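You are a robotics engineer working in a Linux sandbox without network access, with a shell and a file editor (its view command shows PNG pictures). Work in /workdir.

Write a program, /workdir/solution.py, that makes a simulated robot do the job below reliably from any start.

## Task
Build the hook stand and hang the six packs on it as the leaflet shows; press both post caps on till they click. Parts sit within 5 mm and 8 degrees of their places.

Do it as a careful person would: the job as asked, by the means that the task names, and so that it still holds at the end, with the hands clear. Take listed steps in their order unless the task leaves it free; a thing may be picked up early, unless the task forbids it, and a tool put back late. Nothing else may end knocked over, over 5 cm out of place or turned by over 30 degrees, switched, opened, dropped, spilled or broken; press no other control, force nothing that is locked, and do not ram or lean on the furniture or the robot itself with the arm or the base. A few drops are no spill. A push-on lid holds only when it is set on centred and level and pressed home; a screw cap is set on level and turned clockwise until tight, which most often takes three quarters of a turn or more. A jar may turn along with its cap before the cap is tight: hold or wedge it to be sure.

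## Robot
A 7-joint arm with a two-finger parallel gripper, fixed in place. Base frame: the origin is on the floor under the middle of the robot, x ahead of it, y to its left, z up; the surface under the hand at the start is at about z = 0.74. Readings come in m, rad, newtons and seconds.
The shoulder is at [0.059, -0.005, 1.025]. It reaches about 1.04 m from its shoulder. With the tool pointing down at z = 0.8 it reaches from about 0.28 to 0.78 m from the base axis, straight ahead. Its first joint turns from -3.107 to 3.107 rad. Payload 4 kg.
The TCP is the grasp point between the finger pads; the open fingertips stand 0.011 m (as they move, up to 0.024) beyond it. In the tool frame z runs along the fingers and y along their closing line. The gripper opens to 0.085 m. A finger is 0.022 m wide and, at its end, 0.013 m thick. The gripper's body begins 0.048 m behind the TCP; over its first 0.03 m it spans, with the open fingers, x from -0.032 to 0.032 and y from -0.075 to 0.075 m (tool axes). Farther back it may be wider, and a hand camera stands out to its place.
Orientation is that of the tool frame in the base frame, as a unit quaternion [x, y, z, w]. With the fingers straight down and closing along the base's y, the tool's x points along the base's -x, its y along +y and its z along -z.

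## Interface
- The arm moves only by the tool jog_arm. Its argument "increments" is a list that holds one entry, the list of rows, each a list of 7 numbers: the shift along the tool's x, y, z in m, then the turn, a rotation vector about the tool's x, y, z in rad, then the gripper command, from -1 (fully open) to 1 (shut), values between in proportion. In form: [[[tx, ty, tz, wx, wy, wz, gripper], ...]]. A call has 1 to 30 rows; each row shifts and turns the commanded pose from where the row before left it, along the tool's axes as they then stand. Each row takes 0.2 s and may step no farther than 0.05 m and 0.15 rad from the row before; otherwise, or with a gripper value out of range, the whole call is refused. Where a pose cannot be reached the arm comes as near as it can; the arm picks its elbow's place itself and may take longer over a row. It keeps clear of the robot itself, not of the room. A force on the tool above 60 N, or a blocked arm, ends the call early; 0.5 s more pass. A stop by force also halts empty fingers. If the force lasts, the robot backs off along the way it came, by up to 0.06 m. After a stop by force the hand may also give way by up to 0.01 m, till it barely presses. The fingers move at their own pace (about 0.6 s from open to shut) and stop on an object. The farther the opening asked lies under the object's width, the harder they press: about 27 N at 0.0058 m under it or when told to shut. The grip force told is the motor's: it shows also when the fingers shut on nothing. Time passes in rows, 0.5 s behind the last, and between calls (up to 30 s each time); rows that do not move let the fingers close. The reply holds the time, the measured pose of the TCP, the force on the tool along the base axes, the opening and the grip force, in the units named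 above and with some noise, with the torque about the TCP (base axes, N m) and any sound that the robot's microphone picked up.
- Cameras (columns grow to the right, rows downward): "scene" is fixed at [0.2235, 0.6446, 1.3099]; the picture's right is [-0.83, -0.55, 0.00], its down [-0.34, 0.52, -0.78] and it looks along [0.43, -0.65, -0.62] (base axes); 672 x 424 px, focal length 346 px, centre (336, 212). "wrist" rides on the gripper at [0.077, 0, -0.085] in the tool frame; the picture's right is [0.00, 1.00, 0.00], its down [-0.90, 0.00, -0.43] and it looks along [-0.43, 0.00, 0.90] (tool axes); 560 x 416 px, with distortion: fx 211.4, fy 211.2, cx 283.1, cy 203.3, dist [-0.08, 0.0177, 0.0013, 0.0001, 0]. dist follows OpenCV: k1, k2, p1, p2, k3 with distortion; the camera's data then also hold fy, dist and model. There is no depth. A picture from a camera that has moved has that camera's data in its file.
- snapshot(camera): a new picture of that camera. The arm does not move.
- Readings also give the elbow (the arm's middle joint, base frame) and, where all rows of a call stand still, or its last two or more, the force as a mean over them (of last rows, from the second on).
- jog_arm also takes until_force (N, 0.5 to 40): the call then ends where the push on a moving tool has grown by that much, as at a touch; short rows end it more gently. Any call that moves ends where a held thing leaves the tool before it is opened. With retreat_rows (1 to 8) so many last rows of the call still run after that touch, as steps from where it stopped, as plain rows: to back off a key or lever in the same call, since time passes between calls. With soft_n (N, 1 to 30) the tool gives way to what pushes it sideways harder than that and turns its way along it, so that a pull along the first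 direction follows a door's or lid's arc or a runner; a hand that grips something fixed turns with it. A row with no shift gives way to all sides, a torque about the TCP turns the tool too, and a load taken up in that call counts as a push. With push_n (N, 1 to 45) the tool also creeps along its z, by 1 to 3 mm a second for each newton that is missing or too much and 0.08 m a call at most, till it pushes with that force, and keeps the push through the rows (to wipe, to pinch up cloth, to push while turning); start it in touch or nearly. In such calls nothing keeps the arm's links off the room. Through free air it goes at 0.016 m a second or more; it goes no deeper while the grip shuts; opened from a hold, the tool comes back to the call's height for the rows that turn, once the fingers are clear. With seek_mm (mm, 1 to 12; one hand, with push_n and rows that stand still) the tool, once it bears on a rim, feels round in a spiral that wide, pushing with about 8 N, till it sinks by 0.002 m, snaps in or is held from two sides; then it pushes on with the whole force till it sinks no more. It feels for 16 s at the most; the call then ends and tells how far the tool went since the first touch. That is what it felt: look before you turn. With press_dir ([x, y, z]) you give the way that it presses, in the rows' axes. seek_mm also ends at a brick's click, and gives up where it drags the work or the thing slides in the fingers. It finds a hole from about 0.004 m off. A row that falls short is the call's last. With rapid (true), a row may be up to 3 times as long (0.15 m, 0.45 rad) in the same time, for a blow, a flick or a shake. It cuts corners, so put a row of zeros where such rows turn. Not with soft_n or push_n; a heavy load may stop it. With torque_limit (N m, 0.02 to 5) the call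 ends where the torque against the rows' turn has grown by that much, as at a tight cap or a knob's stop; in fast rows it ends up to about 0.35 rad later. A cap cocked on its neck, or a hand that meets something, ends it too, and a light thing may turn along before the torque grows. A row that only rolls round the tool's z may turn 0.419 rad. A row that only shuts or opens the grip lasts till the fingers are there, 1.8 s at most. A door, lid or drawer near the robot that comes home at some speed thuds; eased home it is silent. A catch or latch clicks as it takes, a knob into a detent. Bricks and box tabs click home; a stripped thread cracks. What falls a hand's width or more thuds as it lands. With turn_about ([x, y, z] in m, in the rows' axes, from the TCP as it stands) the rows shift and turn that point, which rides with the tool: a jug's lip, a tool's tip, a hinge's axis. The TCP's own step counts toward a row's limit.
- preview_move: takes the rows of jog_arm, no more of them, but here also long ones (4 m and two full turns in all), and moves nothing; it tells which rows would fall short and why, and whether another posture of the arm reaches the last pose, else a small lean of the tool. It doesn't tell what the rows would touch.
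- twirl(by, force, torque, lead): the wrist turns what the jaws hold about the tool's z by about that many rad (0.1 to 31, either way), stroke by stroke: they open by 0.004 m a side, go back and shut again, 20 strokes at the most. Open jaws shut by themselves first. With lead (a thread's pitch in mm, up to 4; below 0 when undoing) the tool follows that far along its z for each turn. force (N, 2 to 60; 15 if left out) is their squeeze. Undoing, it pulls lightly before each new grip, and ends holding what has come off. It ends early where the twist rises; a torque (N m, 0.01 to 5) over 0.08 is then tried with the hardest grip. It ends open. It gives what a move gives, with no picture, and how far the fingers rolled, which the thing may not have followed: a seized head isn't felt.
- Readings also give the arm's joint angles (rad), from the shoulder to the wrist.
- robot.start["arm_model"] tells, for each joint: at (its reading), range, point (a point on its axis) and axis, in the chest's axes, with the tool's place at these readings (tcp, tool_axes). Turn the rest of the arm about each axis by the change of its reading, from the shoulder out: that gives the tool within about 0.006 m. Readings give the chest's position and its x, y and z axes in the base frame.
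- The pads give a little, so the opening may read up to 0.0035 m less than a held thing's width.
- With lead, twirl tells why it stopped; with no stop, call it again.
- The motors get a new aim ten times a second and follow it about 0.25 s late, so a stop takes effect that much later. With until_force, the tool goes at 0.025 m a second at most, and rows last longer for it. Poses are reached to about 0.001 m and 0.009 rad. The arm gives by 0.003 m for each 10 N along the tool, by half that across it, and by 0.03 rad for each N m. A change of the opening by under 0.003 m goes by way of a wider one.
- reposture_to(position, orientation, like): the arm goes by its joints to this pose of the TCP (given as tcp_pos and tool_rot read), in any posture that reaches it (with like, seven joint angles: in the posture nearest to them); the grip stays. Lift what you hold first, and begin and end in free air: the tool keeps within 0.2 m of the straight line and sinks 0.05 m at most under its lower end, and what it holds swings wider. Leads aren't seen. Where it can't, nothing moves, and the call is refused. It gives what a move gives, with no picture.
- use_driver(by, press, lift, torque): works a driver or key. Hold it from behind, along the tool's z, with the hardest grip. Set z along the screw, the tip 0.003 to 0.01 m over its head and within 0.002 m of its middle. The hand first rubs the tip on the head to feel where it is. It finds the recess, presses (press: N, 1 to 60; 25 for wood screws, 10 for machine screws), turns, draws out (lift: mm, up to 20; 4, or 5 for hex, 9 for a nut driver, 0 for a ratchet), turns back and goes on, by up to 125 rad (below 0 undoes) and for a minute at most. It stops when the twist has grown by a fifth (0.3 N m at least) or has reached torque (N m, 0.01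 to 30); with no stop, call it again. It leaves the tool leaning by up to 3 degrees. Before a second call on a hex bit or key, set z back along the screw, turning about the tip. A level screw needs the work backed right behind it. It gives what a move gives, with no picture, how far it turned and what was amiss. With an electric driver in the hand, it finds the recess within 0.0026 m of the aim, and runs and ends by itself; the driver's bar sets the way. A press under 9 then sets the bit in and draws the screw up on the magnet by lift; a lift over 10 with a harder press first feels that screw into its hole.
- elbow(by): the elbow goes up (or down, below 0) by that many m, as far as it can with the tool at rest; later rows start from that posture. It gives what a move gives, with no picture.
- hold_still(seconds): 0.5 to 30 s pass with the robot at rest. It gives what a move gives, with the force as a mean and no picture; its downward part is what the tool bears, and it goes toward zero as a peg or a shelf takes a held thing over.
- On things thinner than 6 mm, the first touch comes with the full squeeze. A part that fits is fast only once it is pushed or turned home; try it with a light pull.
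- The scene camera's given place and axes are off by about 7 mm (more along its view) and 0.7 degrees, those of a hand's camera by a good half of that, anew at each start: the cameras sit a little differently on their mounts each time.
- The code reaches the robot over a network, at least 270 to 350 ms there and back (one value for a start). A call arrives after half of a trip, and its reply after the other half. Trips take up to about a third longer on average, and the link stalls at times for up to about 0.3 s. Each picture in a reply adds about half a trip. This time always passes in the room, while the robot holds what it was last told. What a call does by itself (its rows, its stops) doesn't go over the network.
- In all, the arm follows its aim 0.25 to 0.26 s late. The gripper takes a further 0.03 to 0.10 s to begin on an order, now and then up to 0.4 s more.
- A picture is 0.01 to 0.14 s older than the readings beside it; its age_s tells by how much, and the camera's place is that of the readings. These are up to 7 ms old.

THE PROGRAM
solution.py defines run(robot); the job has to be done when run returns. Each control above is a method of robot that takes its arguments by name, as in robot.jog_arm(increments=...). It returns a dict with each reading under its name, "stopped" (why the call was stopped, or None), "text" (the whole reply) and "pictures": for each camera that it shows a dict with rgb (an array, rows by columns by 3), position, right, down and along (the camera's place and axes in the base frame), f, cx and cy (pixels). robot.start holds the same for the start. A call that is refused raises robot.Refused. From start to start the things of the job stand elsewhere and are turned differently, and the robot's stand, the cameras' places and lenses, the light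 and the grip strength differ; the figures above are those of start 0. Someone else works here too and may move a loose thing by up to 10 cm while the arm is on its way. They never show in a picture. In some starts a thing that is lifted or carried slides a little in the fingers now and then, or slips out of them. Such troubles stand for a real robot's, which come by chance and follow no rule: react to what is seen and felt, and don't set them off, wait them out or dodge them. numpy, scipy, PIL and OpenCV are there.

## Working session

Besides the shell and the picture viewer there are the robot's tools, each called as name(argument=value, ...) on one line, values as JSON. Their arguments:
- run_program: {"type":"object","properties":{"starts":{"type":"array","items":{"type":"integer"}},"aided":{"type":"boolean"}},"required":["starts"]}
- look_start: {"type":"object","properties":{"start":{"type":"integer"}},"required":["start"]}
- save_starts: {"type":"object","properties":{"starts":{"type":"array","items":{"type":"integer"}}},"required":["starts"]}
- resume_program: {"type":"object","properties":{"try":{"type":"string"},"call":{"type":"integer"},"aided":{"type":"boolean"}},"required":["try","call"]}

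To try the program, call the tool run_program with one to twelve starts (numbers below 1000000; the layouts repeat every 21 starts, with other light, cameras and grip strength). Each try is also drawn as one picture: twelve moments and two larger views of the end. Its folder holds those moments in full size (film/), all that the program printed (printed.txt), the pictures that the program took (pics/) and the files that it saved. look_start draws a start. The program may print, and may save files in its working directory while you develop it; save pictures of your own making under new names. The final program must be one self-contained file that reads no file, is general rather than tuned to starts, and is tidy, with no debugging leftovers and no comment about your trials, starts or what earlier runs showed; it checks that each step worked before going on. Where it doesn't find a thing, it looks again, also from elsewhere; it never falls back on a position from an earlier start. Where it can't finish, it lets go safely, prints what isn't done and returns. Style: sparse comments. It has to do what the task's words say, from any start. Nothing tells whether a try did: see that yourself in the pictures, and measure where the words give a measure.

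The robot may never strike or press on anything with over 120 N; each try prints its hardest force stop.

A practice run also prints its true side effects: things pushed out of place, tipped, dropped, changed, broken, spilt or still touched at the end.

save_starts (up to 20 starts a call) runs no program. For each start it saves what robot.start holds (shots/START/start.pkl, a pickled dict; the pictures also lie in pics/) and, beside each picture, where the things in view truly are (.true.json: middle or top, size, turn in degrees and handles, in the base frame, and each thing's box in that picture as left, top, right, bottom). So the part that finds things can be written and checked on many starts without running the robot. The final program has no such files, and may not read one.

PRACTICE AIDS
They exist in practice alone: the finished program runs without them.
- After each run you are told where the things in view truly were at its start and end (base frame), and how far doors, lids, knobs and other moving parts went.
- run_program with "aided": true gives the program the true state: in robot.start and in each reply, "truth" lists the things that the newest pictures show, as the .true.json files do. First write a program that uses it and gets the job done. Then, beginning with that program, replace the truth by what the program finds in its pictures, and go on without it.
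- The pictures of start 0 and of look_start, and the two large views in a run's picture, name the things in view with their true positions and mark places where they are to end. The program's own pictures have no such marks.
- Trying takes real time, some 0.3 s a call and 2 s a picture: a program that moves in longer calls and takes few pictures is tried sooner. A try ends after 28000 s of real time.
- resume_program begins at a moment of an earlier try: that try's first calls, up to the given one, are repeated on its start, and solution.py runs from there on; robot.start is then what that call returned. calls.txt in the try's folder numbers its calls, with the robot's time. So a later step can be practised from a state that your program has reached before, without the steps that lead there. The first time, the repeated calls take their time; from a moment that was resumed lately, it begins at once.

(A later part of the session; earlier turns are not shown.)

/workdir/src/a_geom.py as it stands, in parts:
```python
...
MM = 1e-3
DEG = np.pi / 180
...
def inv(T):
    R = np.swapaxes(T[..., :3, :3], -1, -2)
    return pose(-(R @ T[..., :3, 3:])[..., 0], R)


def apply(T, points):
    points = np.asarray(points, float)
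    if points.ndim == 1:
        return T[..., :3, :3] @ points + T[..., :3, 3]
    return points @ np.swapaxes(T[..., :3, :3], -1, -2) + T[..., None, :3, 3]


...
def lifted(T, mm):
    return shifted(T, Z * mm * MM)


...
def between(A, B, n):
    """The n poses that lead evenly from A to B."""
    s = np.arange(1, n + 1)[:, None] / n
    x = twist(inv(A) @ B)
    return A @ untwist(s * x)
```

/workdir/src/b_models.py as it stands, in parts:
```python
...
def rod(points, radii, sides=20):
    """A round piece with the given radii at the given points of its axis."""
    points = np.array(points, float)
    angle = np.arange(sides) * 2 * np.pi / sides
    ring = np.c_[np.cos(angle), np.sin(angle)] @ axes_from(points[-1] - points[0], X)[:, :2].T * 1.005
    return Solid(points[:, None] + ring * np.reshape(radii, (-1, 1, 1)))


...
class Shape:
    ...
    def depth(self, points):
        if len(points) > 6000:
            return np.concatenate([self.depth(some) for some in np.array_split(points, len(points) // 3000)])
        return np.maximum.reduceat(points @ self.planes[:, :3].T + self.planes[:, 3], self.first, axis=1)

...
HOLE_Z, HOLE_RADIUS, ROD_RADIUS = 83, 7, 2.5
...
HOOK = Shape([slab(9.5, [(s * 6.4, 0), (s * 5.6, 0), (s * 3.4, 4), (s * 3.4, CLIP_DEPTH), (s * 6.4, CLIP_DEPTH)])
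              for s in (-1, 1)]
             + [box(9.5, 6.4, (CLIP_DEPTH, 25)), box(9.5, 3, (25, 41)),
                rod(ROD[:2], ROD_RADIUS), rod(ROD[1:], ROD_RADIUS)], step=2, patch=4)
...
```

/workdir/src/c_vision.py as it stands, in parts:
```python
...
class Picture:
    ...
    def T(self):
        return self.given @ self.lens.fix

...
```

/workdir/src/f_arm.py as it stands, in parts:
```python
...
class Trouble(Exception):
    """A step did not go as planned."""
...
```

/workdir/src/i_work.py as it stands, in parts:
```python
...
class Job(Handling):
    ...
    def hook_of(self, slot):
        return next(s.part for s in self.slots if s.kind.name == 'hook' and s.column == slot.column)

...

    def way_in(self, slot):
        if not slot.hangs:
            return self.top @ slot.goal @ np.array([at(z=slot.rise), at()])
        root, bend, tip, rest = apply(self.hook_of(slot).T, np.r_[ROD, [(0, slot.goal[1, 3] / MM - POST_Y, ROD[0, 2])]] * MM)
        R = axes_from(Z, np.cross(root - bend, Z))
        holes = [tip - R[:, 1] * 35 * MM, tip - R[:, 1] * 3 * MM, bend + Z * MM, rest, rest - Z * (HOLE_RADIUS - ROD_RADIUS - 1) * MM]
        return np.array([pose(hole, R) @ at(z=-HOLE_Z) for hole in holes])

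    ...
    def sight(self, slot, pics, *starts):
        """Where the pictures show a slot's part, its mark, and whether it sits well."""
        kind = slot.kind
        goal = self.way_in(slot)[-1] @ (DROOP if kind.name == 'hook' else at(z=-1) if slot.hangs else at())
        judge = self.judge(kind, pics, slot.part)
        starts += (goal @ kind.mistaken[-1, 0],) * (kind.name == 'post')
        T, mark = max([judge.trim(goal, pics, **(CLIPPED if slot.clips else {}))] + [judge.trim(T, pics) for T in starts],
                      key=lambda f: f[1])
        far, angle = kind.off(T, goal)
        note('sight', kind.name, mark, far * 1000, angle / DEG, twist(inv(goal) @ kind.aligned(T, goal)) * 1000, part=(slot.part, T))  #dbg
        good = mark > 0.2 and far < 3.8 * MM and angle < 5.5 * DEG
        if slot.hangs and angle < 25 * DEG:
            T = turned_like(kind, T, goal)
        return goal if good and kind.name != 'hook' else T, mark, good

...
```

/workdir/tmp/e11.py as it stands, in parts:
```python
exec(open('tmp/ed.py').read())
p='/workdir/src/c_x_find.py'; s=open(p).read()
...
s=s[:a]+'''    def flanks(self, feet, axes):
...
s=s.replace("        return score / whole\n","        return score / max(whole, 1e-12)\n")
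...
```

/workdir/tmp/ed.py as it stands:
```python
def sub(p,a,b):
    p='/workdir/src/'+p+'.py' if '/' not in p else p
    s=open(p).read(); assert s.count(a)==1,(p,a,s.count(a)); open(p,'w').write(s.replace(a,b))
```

View /workdir/runs/026_start190/pics/667_wrist.png

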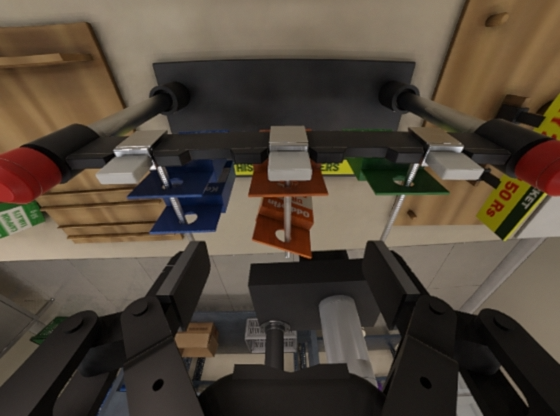

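```bash
cd /workdir && sed -n 60,101p src/g_grips.py; grep -n "^ROD\|^HOLE\|^PACK_Z\|^CLIP_Z\|^POST_X\|^ROD_RADIUS\|HOLE_Z" src/b_models.py
```

```text
                  *[([(0, -30, 8), (0, -55, 8), (0, -78, 8)], way, 5,
                     both_ways(*angles) if way[2] else both_ways(*np.subtract(angles, 90), 180), (depth,), 5)
                    for way in (X, Z, unit(X + Z), unit(X - Z))
                    for angles, depth in (((90,), 1), ((70, 110), -2), ((45, 135), -7))],
                  ([(0, -97, 13)], X, 5, (20, 40, 60), (1, -4), 5.5)),
    'sign': Grips(SIGN, ([(0, 0, 80), (30, 0, 80)], Y, 4, both_ways(0, 15, 30, 45), (12,), 0),
                  ([(40, 0, 14), (40, 0, 19)], X, 20, both_ways(45, 55, 65, 75, 90, 110, 130), (2, -1, -4), 4)),
    'blue': PACK_GRIPS, 'orange': PACK_GRIPS, 'green': PACK_GRIPS}
BACK = 60


def hold_costs(arm, paths, grips, widths, things, skip=False, need=1.5 * MM):
    """For each path of a part and each grip, the cost of holding it along the path and the angles at its end.

    The open hand must also get away backwards from the end. The cost is inf where this cannot be done, and for the
    grips to skip.
    """
    tools = (paths[:, None] @ grips[None, :, None]).reshape(-1, paths.shape[1], 4, 4)
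    width, end = np.tile(widths, len(paths)), tools[:, -1]
    far = np.linalg.norm(end[:, :3, 3] - arm.kin.hand * end[:, :3, 2] - arm.kin.shoulder, axis=1)
    least = np.where((end[:, 2, 2] > 0.05) | (far > arm.kin.upper + arm.kin.fore) | np.resize(skip, len(end)), -1, 12 * MM)
    checks = [(end, 8, 0), (end, 0, 0), (end @ at(z=-20), 8, 0), (end @ at(z=-40), 10, 2 * MM), (end @ at(z=-BACK), 12, 5 * MM)]
    for poses, wider, spare in checks + [(tools[:, k], 0, 0) for k in range(paths.shape[1] - 1)]:
        for w in np.unique(width[least > need]):
            some = np.nonzero((least > need) & (width == w))[0]
            least[some] = np.minimum(least[some], gap(hand_cloud(w + wider), poses[some], things + COLUMN, 12 * MM + spare) - spare)
    cost, angles = np.full(len(end), np.inf), np.zeros((len(end), 7))
    some = np.nonzero(least > need)[0]
    if len(some):
        q, strain = arm.kin.postures(end[some], arm.q, 2)
        i, k = np.nonzero(np.isfinite(strain))
        if len(i):
            chain = [q[i, k]]
            for poses in (end @ at(z=-BACK), tools[:, 0]):
                near, reached = arm.kin.solve(poses[some[i]], q[i, k], 5, relax=False)
                strain[i, k] += np.where(reached & (np.abs(near - q[i, k]).max(1) < 0.8), 0.5 * arm.kin.strain(near), np.inf)
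                chain.append(near)
            room = arm_gap(arm.kin.forward(np.concatenate(chain))[1], things + MAST).reshape(3, -1).min(0)
            strain[i, k] += np.where(room > 6 * MM, 0, np.inf)
        lean = np.arccos(np.clip(-end[some, 2, 2], -1, 1))
        cost[some] = 0.6 * strain.min(1) + 0.8 * lean ** 2 + 3 * np.exp(-(least[some] - need) / (1.7 * MM))
        angles[some] = q[np.arange(len(some)), strain.argmin(1)]
112:POST_X, POST_Y, PLATE, SOCKET_TOP = 128, 40, 6, 46
116:HOLE_Z, HOLE_RADIUS, ROD_RADIUS = 83, 7, 2.5
117:ROD = np.array([[0, -6.4, 8], [0, -88.4, 8], [0, -100.5, 15]])
134:             [m for s in (-1, 1) for m in ring_marks((0, s, HOLE_Z), HOLE_RADIUS, s * Y)
136:             paint=lambda p, n: 1.0 - (np.abs(n[:, 1]) > 0.9) * ((p[:, 2] < 66) | (np.hypot(p[:, 0], p[:, 2] - HOLE_Z) < HOLE_RADIUS)))
```

```bash
cd /workdir && export OMP_NUM_THREADS=1 OPENBLAS_NUM_THREADS=1; cat > tmp/e1.py <<'E'
exec(open('tmp/ed.py').read())
sub('i_work','''    def way_in(self, slot):
''','''    def free_peg(self, part):
        """The rearmost empty slot for a pack on a hook that is up."""
        return next((s for s in self.slots if s.kind is part.kind and s.hangs and not s.part and self.hook_of(s)), None)

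    def berths(self, part):
        """A lost pack may still hang somewhere on its hook."""
        slot = self.free_peg(part)
        if not slot:
            return super().berths(part)
        _, _, bend, _, rest = self.way_in(slot)
        places = between(rest, lifted(bend, -5), 2 if slot.goal[1, 3] > 0 else 1)
        return [T for T in [*places[::-1], rest] if np.linalg.norm((T[:3, 3] - part.last)[:2]) < 0.08]

    def locate(self, part):
        """A pack that turns out to hang on its hook is not loose: it can only come off along the rod."""
        super().locate(part)
        slot = self.free_peg(part)
        if slot and part.T[2, 2] > 0.85 and HOOK.depth(apply(inv(self.hook_of(slot).T) @ part.T, [Z * HOLE_Z * MM])).min() < 8 * MM:
            slot.part, part.slot = part, slot
            raise Trouble('a pack hangs out of place')

    def way_in(self, slot):
''')
sub('i_work','if slot.hangs and angle < 25 * DEG:','if slot.hangs and angle < 15 * DEG:')
E
python3 tmp/e1.py; grep -n "def between" -A6 src/a_geom.py; python3 - <<'E'
import glob,re
out=[]
for f in sorted(glob.glob('runs/01[6-9]_*/log.txt')+glob.glob('runs/02[34]_*/log.txt')):
    g=None; st=False; kind=None; after=[]
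    for l in open(f):
        w=l.split()
        if len(w)<5 or not w[1].endswith('s'): continue
        t=int(w[1][:-1])
        if w[4]=='pick': kind=w[5]
        elif w[4]=='grip': g=t; st=False; after=[]
        elif w[4]=='STAGED': st=True
        elif 'TROUBLE the part left' in l and not st and g is not None: out.append(f"{kind}:{t-g}{'*' if after else ''}"); g=None
        elif w[4] in('in','thread'): after.append(w[4])
print(len(out),' '.join(out))
E
```

```text
89:def between(A, B, n):
90-    """The n poses that lead evenly from A to B."""
91-    s = np.arange(1, n + 1)[:, None] / n
92-    x = twist(inv(A) @ B)
93-    return A @ untwist(s * x)
94-
56 hook:9 sign:6 post:3 cap:6 cap:9 post:27* post:10* post:2 hook:3 hook:6 hook:13* blue:7* orange:7 hook:7 orange:12 orange:8 sign:9 post:4 post:2 post:2 post:5 hook:8 cap:39* blue:6 post:7 hook:5 hook:9 blue:12 sign:11 bar:2 green:6 post:6 hook:16* green:6 bar:5 hook:9 green:7 bar:3 blue:6 post:12 blue:57* cap:31* cap:17 bar:7 green:9 green:8 green:7 bar:3 blue:9 bar:2 bar:6 bar:6 green:6 hook:7 hook:5 green:8
```

```bash
cd /workdir && wc -l src/*.py tmp/harness.py solution.py && cat build.sh && diff -q solution.py tmp/final_v1.py
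```

```text
    94 src/a_geom.py
   196 src/b_models.py
   333 src/c_vision.py
   390 src/c_x_find.py
    91 src/d_kin.py
    75 src/e_world.py
   252 src/f_arm.py
   102 src/g_grips.py
   341 src/h_job.py
   746 src/i_work.py
    66 tmp/harness.py
  2568 solution.py
  5254 total
#!/bin/bash
cd /workdir
if [ "$1" = final ]; then cat src/*.py | grep -v '#dbg' > solution.py; else cat src/*.py tmp/harness.py > solution.py; fi
```

```bash
cd /workdir && cat tmp/harness.py
```

```text
import pickle, time, traceback
_LOG, _CALLS, _EVENTS, _run = None, [], [], run
NAME={'base':'hook stand base','post':'stand post','bar':'notched bar','cap':'post cap','hook':'display hook','sign':'header sign','blue':'rim block pack','orange':'drain powder pack','green':'camphor tablet pack'}
def _fmt(v):
    if isinstance(v,np.ndarray): return '['+' '.join(f'{x:.1f}' if np.abs(v).max()>1.5 else f'{x:.3f}' for x in v.ravel())+']'
    if isinstance(v,(float,np.floating)): return f'{v:.2f}'
    return str(v).replace('\n',' | ')
def note(*a,part=None,dump=None):
    extra=''; last=_CALLS[-1][2] if _CALLS else {}
    if part is not None and last.get('truth') is not None:
        c=apply(part[1],part[0].kind.body.centre); ts=[t for t in last['truth'] if t['name']==NAME[part[0].kind.name]]
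        if ts:
            t=min(ts,key=lambda t:np.linalg.norm(c-t['centre'])); e=(c-t['centre'])*1000
            extra=f" <err {e[0]:.1f},{e[1]:.1f},{e[2]:.1f} t{np.arccos(np.clip(part[1][2,2],-1,1))/DEG:.0f}/{t['tilt']:.0f}>"
    j=_JOB[0] if _JOB else None
    if j is not None:
        _EVENTS.append(dict(what=a[0],call=len(_CALLS),fix=j.arm.lens.fix,gain=j.arm.lens.gain,stand=j.stand,top=j.top,tray=j.tray,board=j.board,leaflet=j.leaflet,
            parts=[(p.kind.name,p.T,j.slots.index(p.slot) if p.slot else None,p is j.held,p.last) for p in j.parts],load=j.arm.load and j.arm.load[1],T=j.arm.T.copy(),q=j.arm.q,
            part=part and (part[0].kind.name,part[1],j.parts.index(part[0]) if part[0] in j.parts else None)))
    if _LOG: print(len(_CALLS),f"{_now():.0f}s",f'c{time.process_time():.0f}',f'w{(time.time()-_T0)/60:.0f}',*map(_fmt,a),extra,file=_LOG,flush=True)
_JOB=[]; _N=[0]; _T0=time.time(); _LIMIT=56
_init=Job.__init__
def _init2(self,robot): _init(self,robot); _JOB[:]=[self]
Job.__init__=_init2
import random
_ODDS={"post":0,"bar":0,"cap":0,"hook":0,"pack":0,"sign":0}
_WANT={k for k,p in _ODDS.items() if random.SystemRandom().random()<p}
def _stage(r,k):
    j=_JOB[0]; R=random.SystemRandom()
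    if not (j.held and j.arm.load): return
    name=j.held.kind.name; name=name if name in _ODDS else 'pack'
    if name not in _WANT or R.random()>(0.6 if name in ('bar','sign') else 0.3): return
    q=j.arm.q+R.uniform(.1,.8)*(np.array(k['like'])-j.arm.q); T=j.arm.kin.forward(q[None])[0][0]
    try: r.reposture_to(position=T[:3,3].tolist(),like=q.tolist(),orientation=Rotation.from_matrix(T[:3,:3]).as_quat().tolist())
    except r.Refused: return
    _WANT.discard(name); note('STAGED',name,apply(inv(j.tray),T[:3,3])*1000)
    r.jog_arm(increments=[[[0.0]*6+[float(np.clip(1-(j.arm.opening+25)/42.5,-1,1))]]*4])
    return r.jog_arm(increments=[[[0.0]*6+[1.0]]])
class _Rec:
    def __init__(s,r): s.r,s.start,s.Refused=r,r.start,r.Refused
    def __getattr__(s,name):
        def call(**k):
            if time.time()-_T0>_LIMIT*60: raise RuntimeError('wall clock')
            try: out=name=='reposture_to' and _stage(s.r,k) or getattr(s.r,name)(**k)
            except s.Refused as e:
                _CALLS.append((name,k,dict(refused=str(e),time_s=_CALLS[-1][2].get('time_s',0) if _CALLS else 0))); raise
            keep=dict(out); keep['pictures']={c:{**p,'rgb':cv2.imencode('.png',np.ascontiguousarray(p['rgb']))[1]} for c,p in (out.get('pictures') or {}).items()}
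            if keep['pictures']:
                with open(f'pics{_N[0]//60}.bin','ab') as f: pickle.dump((len(_CALLS),keep['pictures']),f)
                _N[0]+=1; keep['pictures']={}
            _CALLS.append((name,k,keep))
            if out.get('heard') and 'snap' not in str(out['heard']) or out.get('stopped') and 'as much as was asked' not in out['stopped']: note('!!',name,out.get('heard'),out.get('stopped'))
            return out
        return call
def run(robot):
    global _LOG
    _LOG=open('log.txt','w')
    try: _run(_Rec(robot))
    except Exception: traceback.print_exc(file=_LOG); print(traceback.format_exc()[-200:])
    finally:
        import resource; note('end','MB',resource.getrusage(0).ru_maxrss//1024); _LOG.flush()
        b=pickle.dumps(dict(start=dict(robot.start),calls=_CALLS,events=_EVENTS))
        for k in range(0,len(b),30000000): open(f'rec{k//30000000}.part','wb').write(b[k:k+30000000])
def _now(): return max([c[2].get('time_s',0) for c in _CALLS[-3:]]+[0])
```

```bash
cd /workdir && cat src/h_job.py
```

```text
# ---------------------------------------------------------------- what is where

COUNTS = {'sign': 1, 'blue': 2, 'green': 2, 'orange': 2, 'cap': 2, 'bar': 1, 'hook': 3}
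WEAK, SURE, CERTAIN = 0.18, 0.3, 0.42
LOW, TALL = (bulk(box(3000, 3000, (-500, top))) for top in (112, 215))


class Part:
    """A part of the kit. A lost one is sought round the point last; its old pose is still kept clear of.

    doubts counts down the tries that are left to get it out of the stand's way. least is the mark that shows it to
    be still at its place. failed and duds are the grips by which and the places at which it could not be taken.
    """

    def __init__(self, kind, T=None, last=None):
        self.kind, self.T, self.last, self.least = kind, T, last, SURE
        self.slot, self.pics, self.failed, self.duds = None, [], [], []
        self.doubts = 0 if kind.name in ('post', 'bar', 'sign') else 6

    @property
    def lost(self):
        return self.last is not None

    @property
    def centre(self):
        return self.last if self.lost else apply(self.T, self.kind.body.centre)

    def missed(self, reason):
        """Notes a vain try at taking the part; gives the trouble to raise."""
        self.duds.append(self.centre)
        return Trouble(reason)

    def worth(self, mark, T):
        """A sighting's mark, less what speaks against its place."""
        centre = apply(T, self.kind.body.centre)
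        doubts = sum(np.linalg.norm(centre - dud) < 0.04 for dud in self.duds)
        return mark * 0.75 ** (doubts * (mark < 0.6)) if mark > WEAK else 0


class Scene:
    """What is where, and the looking that it takes to know."""

    def __init__(self, robot):
        self.arm = Arm(robot, self.obstacles, self.clutter, self.hazard)
        self.fixed, self.parts, self.held = [(bulk(box(3000, 3000, (-100, 300))), pose(Z * TABLE))], [], None
        self.stand = self.top = self.tray = self.board = self.leaflet = self.bench = None

    def things(self, *but):
        return [(part.kind.body, part.T) for part in self.parts if part.T is not None and part not in (self.held, *but)]

    def obstacles(self, *but):
        return self.fixed + ([] if self.stand is None else [(BASE, self.stand)]) + self.things(*but)

    def clutter(self):
        """Up to where things may stand that are not known."""
        return [(TALL if any(part.lost and part.kind.name == 'post' for part in self.parts) else LOW, pose(Z * TABLE))]

    def hazard(self, points):
        """How ill a part would land from each of the points: off the bench's edge, or in the stand."""
        over_stand = (np.abs(apply(inv(self.stand), points)[:, :2]) < (0.15, 0.07)).all(1)
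        return 6 * soft(-apply(inv(self.tray), points)[:, :2], (0.15, 0.725), 0.11).max(1) + 1.5 * over_stand

    def loose(self, *but):
        return [part for part in self.parts if not part.slot and part not in (self.held, *but)]

    def has(self, name):
        """How many parts of that kind are on the stand."""
        return sum(part.kind.name == name for part in self.parts if part.slot)

    def judge(self, kind, pics, *but):
        """A judge that is not misled by known things which hide the kind or look like it."""
        others = self.things(*but, *[part for part in self.parts if part.lost])
        others += {'hook': [(RACK, self.tray), (LEAFLET, self.leaflet)], 'sign': [(STRIP, self.stand)],
                   'post': [(RACK, self.tray), (LEAFLET, self.leaflet), (STRIP, self.stand)],
                   'bar': [(BASE, self.stand), (LEAFLET, self.leaflet)]}.get(kind.name, [])
        if self.arm.load:
            others += [(self.arm.load[0], pic.tool @ self.arm.load[1]) for pic in pics]
        return Judge(kind, pics, others, [(TRAY, self.tray), (BOARD, self.board), (BASE, self.stand)])

    def views(self, *wishes):
        pics = [self.arm.view(target, distance, **options) for target, distance, options in wishes]
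        return [pic for pic in pics if pic]

    def close_ups(self, point, count, distance, slant, besides=(), **options):
        pics = []
        for _ in range(count):
            pics += self.views((point, distance, dict(slant=slant, besides=[*besides, *pics], **options)))
        return pics

    def portraits(self, part, count=2, slant=0.5, besides=()):
        """Close-ups of a part, from across its length and past what stands about."""
        kind = part.kind
        return self.close_ups(apply(part.T, kind.body.centre), count, 0.13 + 0.7 * kind.body.radius, slant, besides,
                              hiders=self.obstacles(part), length=part.T[:3, :3] @ kind.length)

    def possible(self, kind, T, *but):
        """Whether a part can rest at T: not in the air, and not where one of its kind is known to be."""
        known = [part for part in self.parts if part.kind is kind and not part.lost and part not in (self.held, *but)]
        return (gap(shape_cloud(kind.body), T[None], self.obstacles(*but))[0] < 10 * MM
                and not any(kind.overlaps(T, part.T) for part in known))

    def search(self, kind, pics, area, count=1, props=()):
        """Parts of the kind that are not known yet, as (pose, mark); none that would be inside a fixture."""
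        found = self.judge(kind, pics).search(area, count + (7 if kind.name == 'hook' else 3), count, props)
        return [(T, mark) for T, mark in found if self.bench.holds(T[:3, 3]) and self.possible(kind, T)
                and LEAFLET.depth(apply(inv(self.leaflet) @ T, [kind.body.centre])).min() > -10 * MM
                and gap(shape_cloud(kind.body), T[None], self.fixed[3:])[0] > -12 * MM]

    def find_base(self, pics):
        area = Area(pose(Z * TABLE), (-0.1, 0.85), (-0.75, 0.8), 5 * MM)
        for bearing, radius in ((12, 0.45), (55, 0.45), (-35, 0.45), (30, 0.6), (-10, 0.6), (75, 0.4)):
            pics += self.views((apply(rot(Z, bearing * DEG), [radius, 0, TABLE]), 0.5, {}))
            balance(self.arm.lens, pics, area.points(2), 0.6)
            for T, mark in Judge(KINDS['base'], pics, []).search(area, 7)[:1]:
                note('base', mark)  #dbg
                if mark > 0.25:
                    return T
        raise Trouble('the base is nowhere to be seen')

    def find_fixtures(self, pics):
        """The tray lies left of the base, the board right of it and the leaflet behind."""
        def facing_out(T, out):
            return T if T[:3, 0] @ out > 0 else T @ HALF_TURN[0]

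        base, others = self.stand[:3, 3], [(BASE, self.stand)]
        radial = pose(base) @ rot(Z, heading(base))
        found = Judge(KINDS['tray'], pics, others).search(Area(radial, (-0.25, 0.35), (0.15, 0.45), 8 * MM), 2)
        if not found or found[0][1] < SURE:
            return False
        self.tray = facing_out(found[0][0], base)
        found = Judge(KINDS['board'], pics, others).search(Area(self.tray, (-0.15, 0.15), (-0.75, -0.45), 8 * MM), 2)
        if not found or found[0][1] < SURE:
            return False
        self.board = facing_out(found[0][0], self.tray[:3, 0])
        judge, near = Judge(KINDS['leaflet'], pics, []), facing(pics, apply(self.tray @ at(210, -300), PANEL.centre), 6)
        if not near:
            return False
        grid = np.array([self.tray @ at(x, y) @ rot(Z, a)
                         for x in range(140, 300, 12) for y in range(-440, -170, 12) for a in (-0.1, 0, 0.1)])
        self.leaflet, mark = judge.trim(judge.polish(grid[judge.cover(grid, near).argmax()], near, 0.4), near)
        note('fixtures', found[0][1], mark)  #dbg
        return mark > SURE

    def set_fixtures(self):
        self.bench = Area(self.tray, (-0.27, 0.4), (-0.8, 0.3))
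        self.fixed = [(GROUND, pose(Z * TABLE)), (BOARD, self.board), (LEAFLET, self.leaflet)] + [
            (shape, self.tray) for shape in (TRAY, RACK, SHELVES, NEXT_BENCH)]

    def survey(self):
        arm, pics = self.arm, []
        arm.line(lifted(arm.T, max(1100 - arm.T[2, 3] / MM, 1)))
        self.stand = self.find_base(pics)
        base = self.stand[:3, 3]
        for spread, out, far in ((30, 0.1, 0.5), (42, 0.0, 0.52), (20, 0.15, 0.46)):
            pics += self.views(*[(apply(rot(Z, k * spread * DEG), base + unit(base * [1, 1, 0]) * out * (k == 0)), far, {})
                                 for k in (1, 0, -1)])
            balance(arm.lens, pics, Area(pose(base) @ rot(Z, heading(base)), (-0.12, 0.15), (-0.35, 0.35)).points(3))
            self.stand, = calibrate(arm.lens, [(KINDS['base'].edges, self.stand)], pics)
            if self.find_fixtures(pics):
                break
        else:
            raise Trouble('the tray, the board and the leaflet are not all to be seen')
        self.set_fixtures()
        self.fixed += [(LOW, pose(Z * TABLE)), (bulk(box(180, (-100, 40), (0, 210))), self.board)]
        places = [(-170, -600), (90, -580), (-190, -380), (-190, -150), (-190, 90), (60, 130), (190, 60), (110, -90)]
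        pics += self.views(*[(apply(self.tray @ at(*place), 0 * X), 0.33, {}) for place in places])
        out = heading(self.tray[:3, 0])
        pics += self.views(*[(base + self.tray[:3, 1] * aside, far, dict(roll=out + roll, wish=Z + self.tray[:3, :2] @ lean))
                             for aside, far, roll, lean in ((0.05, 0.24, np.pi / 2, (0, 0)), (0, 0.3, np.pi, (0, 0)),
                                                            (0, 0.3, 0.0, (-0.5, 0)), (-0.04, 0.24, -np.pi / 2, (0, 0.3)))])
        balance(arm.lens, pics, Area(self.tray, (-0.2, 0.18), (-0.76, -0.12)).points(3))
        self.stand, self.tray, self.board = calibrate(
            arm.lens, [(KINDS[name].edges, T) for name, T in (('base', self.stand), ('tray', self.tray), ('board', self.board))], pics)
        self.leaflet = Judge(KINDS['leaflet'], pics, []).trim(self.leaflet, facing(pics, apply(self.leaflet, PANEL.centre), 6))[0]
        self.set_fixtures()
        self.top, self.parts = self.stand, [Part(KINDS['post'], self.board @ T) for T in HOLDERS]
        unsure = []
        for name, count in COUNTS.items():
            found = self.search(KINDS[name], pics, self.bench, count)
            note(name, *[mark for _, mark in found])  #dbg
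            for T, mark in (found + [(None, 0)] * count)[:count]:
                self.parts.append(Part(KINDS[name], T) if mark > 0.15 else Part(KINDS[name], last=base))
                unsure += self.parts[-1:] * bool(mark < CERTAIN)
        for part in unsure:
            with contextlib.suppress(Trouble):
                self.locate(part)
        note('survey', dump=self)  #dbg

    def settled(self, part, T):
        """T without a lean that the part cannot have. A post's edges tell little of its height, so it is let down."""
        kind, middle = part.kind, pose(part.kind.body.centre)
        if kind.name != 'hook' and T[2, 2] > np.cos((12 if kind.name in ('cap', 'sign') else 4) * DEG):
            T = pose((T @ middle)[:3, 3], axes_from(Z, T[:3, 0])) @ inv(middle)
        if kind.name != 'post':
            return T
        if abs(T[2, 2]) > STEEP:
            return T @ pose(-Z * self.judge(kind, []).ground(T, 1)[1].min() / T[2, 2])
        pivot, pitches = pose(apply(T, Z * 0.08)), tilted(unit(np.cross(T[:3, 2], Z)), *sorted(range(-6, 7), key=abs))
        poses = np.array([lifted(pivot @ pitch @ inv(pivot) @ T, mm) for mm in range(-10, 1) for pitch in pitches])
        k = np.argmax(gap(shape_cloud(POST), poses, self.obstacles(part), 1 * MM) > -0.7 * MM)
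        return poses[k] if k >= len(pitches) else T

    def inspect(self, part, besides=()):
        """Looks closely at where a loose part is thought to be; gives its mark, its pose and the pictures."""
        def merit(sighting):
            T, mark = sighting
            tips = kind.name == 'hook' and not upheld(shape_cloud(HOOK), HOOK_WEIGHT, T[None], self.obstacles(part))[0]
            return mark * self.possible(kind, T, part) * (0.6 if tips else 1)

        kind, low = part.kind, apply(part.T, part.kind.body.corners)[:, 2].min()
        foot = np.r_[apply(part.T, kind.body.centre)[:2], low if low > TABLE + 0.06 else TABLE]
        pics = self.portraits(part, besides=besides)
        judge = self.judge(kind, pics, part)
        found = [judge.trim(part.T, pics)]
        if kind.name != 'post' or found[0][1] < SURE or part.T[2, 2] < 0.9:
            found.append(judge.near(foot))
            if part.lost and max(mark for _, mark in found) < 0.6:
                found += [judge.refine([part.T], pics), judge.propped(foot, self.obstacles(part))]
        T, mark = max(found, key=merit)
        if kind.name == 'hook' and mark > 0.1 and (part.lost or merit((T, mark)) < CERTAIN):
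            T, mark = max(found + judge.about_rod(T, self.obstacles(part)), key=merit)
        if kind.name == 'post' and abs(T[2, 2]) < STEEP:
            T, mark = judge.lengthwise(T)
        if kind.name == 'cap' and mark > WEAK:
            if abs(T[2, 2]) < 0.7:
                end = T[:3, 2] * np.sign(-T[:2, 2] @ T[:2, 3])
                pics += self.close_ups(apply(T, CAP.centre), 1, 0.14, 0, wish=end + Z, hiders=self.obstacles(part))
            T, mark = self.judge(kind, pics, part).open_end(T)
        T = self.settled(part, T)
        note('inspect', kind.name, *[f[1] for f in found], self.possible(kind, T, part), part=(part, T))  #dbg
        return mark * self.possible(kind, T, part), T, pics

    def berths(self, part):
        """The free holders and sockets near a lost post: it may have dropped into one, where it is hard to make out."""
        places = [self.board @ T for T in HOLDERS] + [self.stand @ at(x, POST_Y, POST_Z) for x in (-POST_X, POST_X)]
        taken = [other.centre for other in self.parts if other.kind is part.kind and not other.lost]
        return [T for T in places if part.kind.name == 'post' and np.linalg.norm((T[:3, 3] - part.last)[:2]) < 0.07
                and all(np.linalg.norm(apply(T, POST.centre) - centre) > 0.02 for centre in taken)]

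    def candidates(self, part):
        """Poses that look like a lost part: round its last place, on top of the stand and all over the bench.

        Faint likenesses away from its last place come last.
        """
        yield from self.berths(part)
        below, aloft, pics, faint = np.r_[part.last[:2], TABLE], apply(self.stand, Z * 0.17), [], []
        places = [apply(self.tray @ at(x, y), 0 * X) for x in (-170, 20, 200) for y in range(150, -760, -220)]
        places = [aloft] * self.has('bar') + sorted(places, key=lambda p: np.linalg.norm(p - below))
        for place, slant in [(below, 0.3), (below, 0.75)] + [(place, 0.3) for place in places]:
            pics = pics[-4:] + self.close_ups(place, 2, 0.3, slant, pics[-2:], hiders=self.obstacles(part))
            area = Area(pose(place), (-0.22, 0.22), (-0.22, 0.22))
            for T, mark in self.search(part.kind, pics, area, 1, self.obstacles(part))[:3]:
                note('candidate', part.kind.name, mark, T[:3, 3], part=(part, T))  #dbg
                if mark > (WEAK if place is below else SURE):
                    yield T
                elif mark > WEAK:
                    faint.append((T, mark))
        yield from (T for T, _ in sorted(faint, key=lambda f: -f[1])[:10])

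    def locate(self, part):
        """Makes sure where a loose part is. A faint likeness is taken if seen twice, or when nothing better turns up."""
        found = [] if part.lost else [self.inspect(part)]
        if part.lost or part.worth(*found[0][:2]) < part.least:
            part.last, part.doubts, old = part.centre, 6 * (part.kind.name != 'post'), part.T
            for T in self.candidates(part):
                part.T = T
                found.append(self.inspect(part))
                if SURE < part.worth(*found[-1][:2]) < CERTAIN:
                    _, part.T, pics = found[-1]
                    found.append(self.inspect(part, pics))
                part.T = old
                alike = [part.worth(mark, A) for mark, A, _ in found if part.kind.off(A, found[-1][1])[0] < 6 * MM]
                if max(alike) > CERTAIN or sum(worth > SURE for worth in alike) > 1:
                    break
        found = [f for f in found if part.worth(*f[:2])]
        if not found:
            raise Missing(f'a {part.kind.name} part is nowhere to be seen')
        mark, part.T, part.pics = max(found, key=lambda f: part.worth(*f[:2]))
        part.last, part.least = None, min(SURE, 0.7 * mark)

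    def check_neighbours(self, part):
        """Looks in a part's close-ups whether the loose parts beside it still lie as they did."""
        for other in self.loose(part):
            if other.lost or np.linalg.norm(other.centre - part.centre) > 0.07 + other.kind.body.radius:
                continue
            T, mark = self.judge(other.kind, part.pics, other).trim(other.T, part.pics)
            note('neighbour', other.kind.name, mark, other.kind.off(T, other.T)[0] * 1000, part=(other, T))  #dbg
            if mark < SURE or other.kind.off(T, other.T)[0] > 3 * MM:
                self.locate(other)

    def check_stand(self, pics):
        """Says whether the stand is where it was; if not, it is found anew, with all that is on it."""
        kind = KINDS['base']
        T, share = self.judge(kind, pics).fit(self.stand, pics)
        shift = np.linalg.norm(apply(T, STRIP.corners) - apply(self.stand, STRIP.corners), axis=1).max()
        note('stand', share, shift * 1000, twist(inv(self.stand) @ T) * 1000)  #dbg
        if share > 0.65 and shift < (3 if self.has('bar') else 1.5) * MM:
            return True
        pics = self.close_ups(self.stand[:3, 3], 2, 0.42, 0.3)
        T, share = self.judge(kind, pics).fit(self.stand, pics, 10)
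        if share < 0.7:
            judge = self.judge(kind, pics, *[part for part in self.parts if part.slot])
            found = [judge.trim(self.stand, pics)] + judge.search(Area(self.stand, (-0.2, 0.2), (-0.2, 0.2), 5 * MM), 4)
            T, mark = max(found, key=lambda f: f[1])
            if mark < 0.25:
                raise Trouble('the stand is nowhere to be seen')
        self.move_stand(T)
        pics += self.close_ups(self.stand[:3, 3], 2, 0.3, 0.3)
        judge = self.judge(kind, pics)
        T, share = max((judge.fit(self.stand @ at(x), pics, 10) for x in (0, -15, 15)), key=lambda f: f[1])
        note('stand anew', share, twist(inv(self.stand) @ T) * 1000)  #dbg
        if share > 0.55:
            self.move_stand(T)
        self.follow_lean(pics)
        return False

    def move_stand(self, T):
        self.move_top(T @ inv(self.stand) @ self.top)
        self.stand = T

    def move_top(self, T):
        motion, self.top = untwist(twist(T @ inv(self.top))), untwist(twist(T))
        for part in self.parts:
            if part.slot:
                part.T = motion @ part.T

    def follow_lean(self, pics):
        """The posts have play in their sockets, so the top of the stand leans as it is loaded."""
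        if self.has('cap') < 2:
            return
        others = self.things(*[part for part in self.parts if part.kind.name in ('post', 'bar', 'cap')])
        others += [(self.arm.load[0], pic.tool @ self.arm.load[1]) for pic in pics if self.arm.load]
        pivot = at(0, POST_Y, 27)
        frames = [self.top @ pivot @ lean for lean in tilted(X, 0, 1.2, -1.2)]
        T, share = max((fit([(BAR_IN_PLACE, 'dark'), (CAPS_IN_PLACE, 'red')], F @ inv(pivot), pics,
                            (1.5, 0.1, 0.1, 0.7, 0.05, 0.5), F, others) for F in frames), key=lambda f: f[1])
        note('lean', share, apply(inv(self.stand) @ T, np.array([0, 40, 172]) * MM) * 1000)  #dbg
        if share > 0.3:
            self.move_top(T)
```

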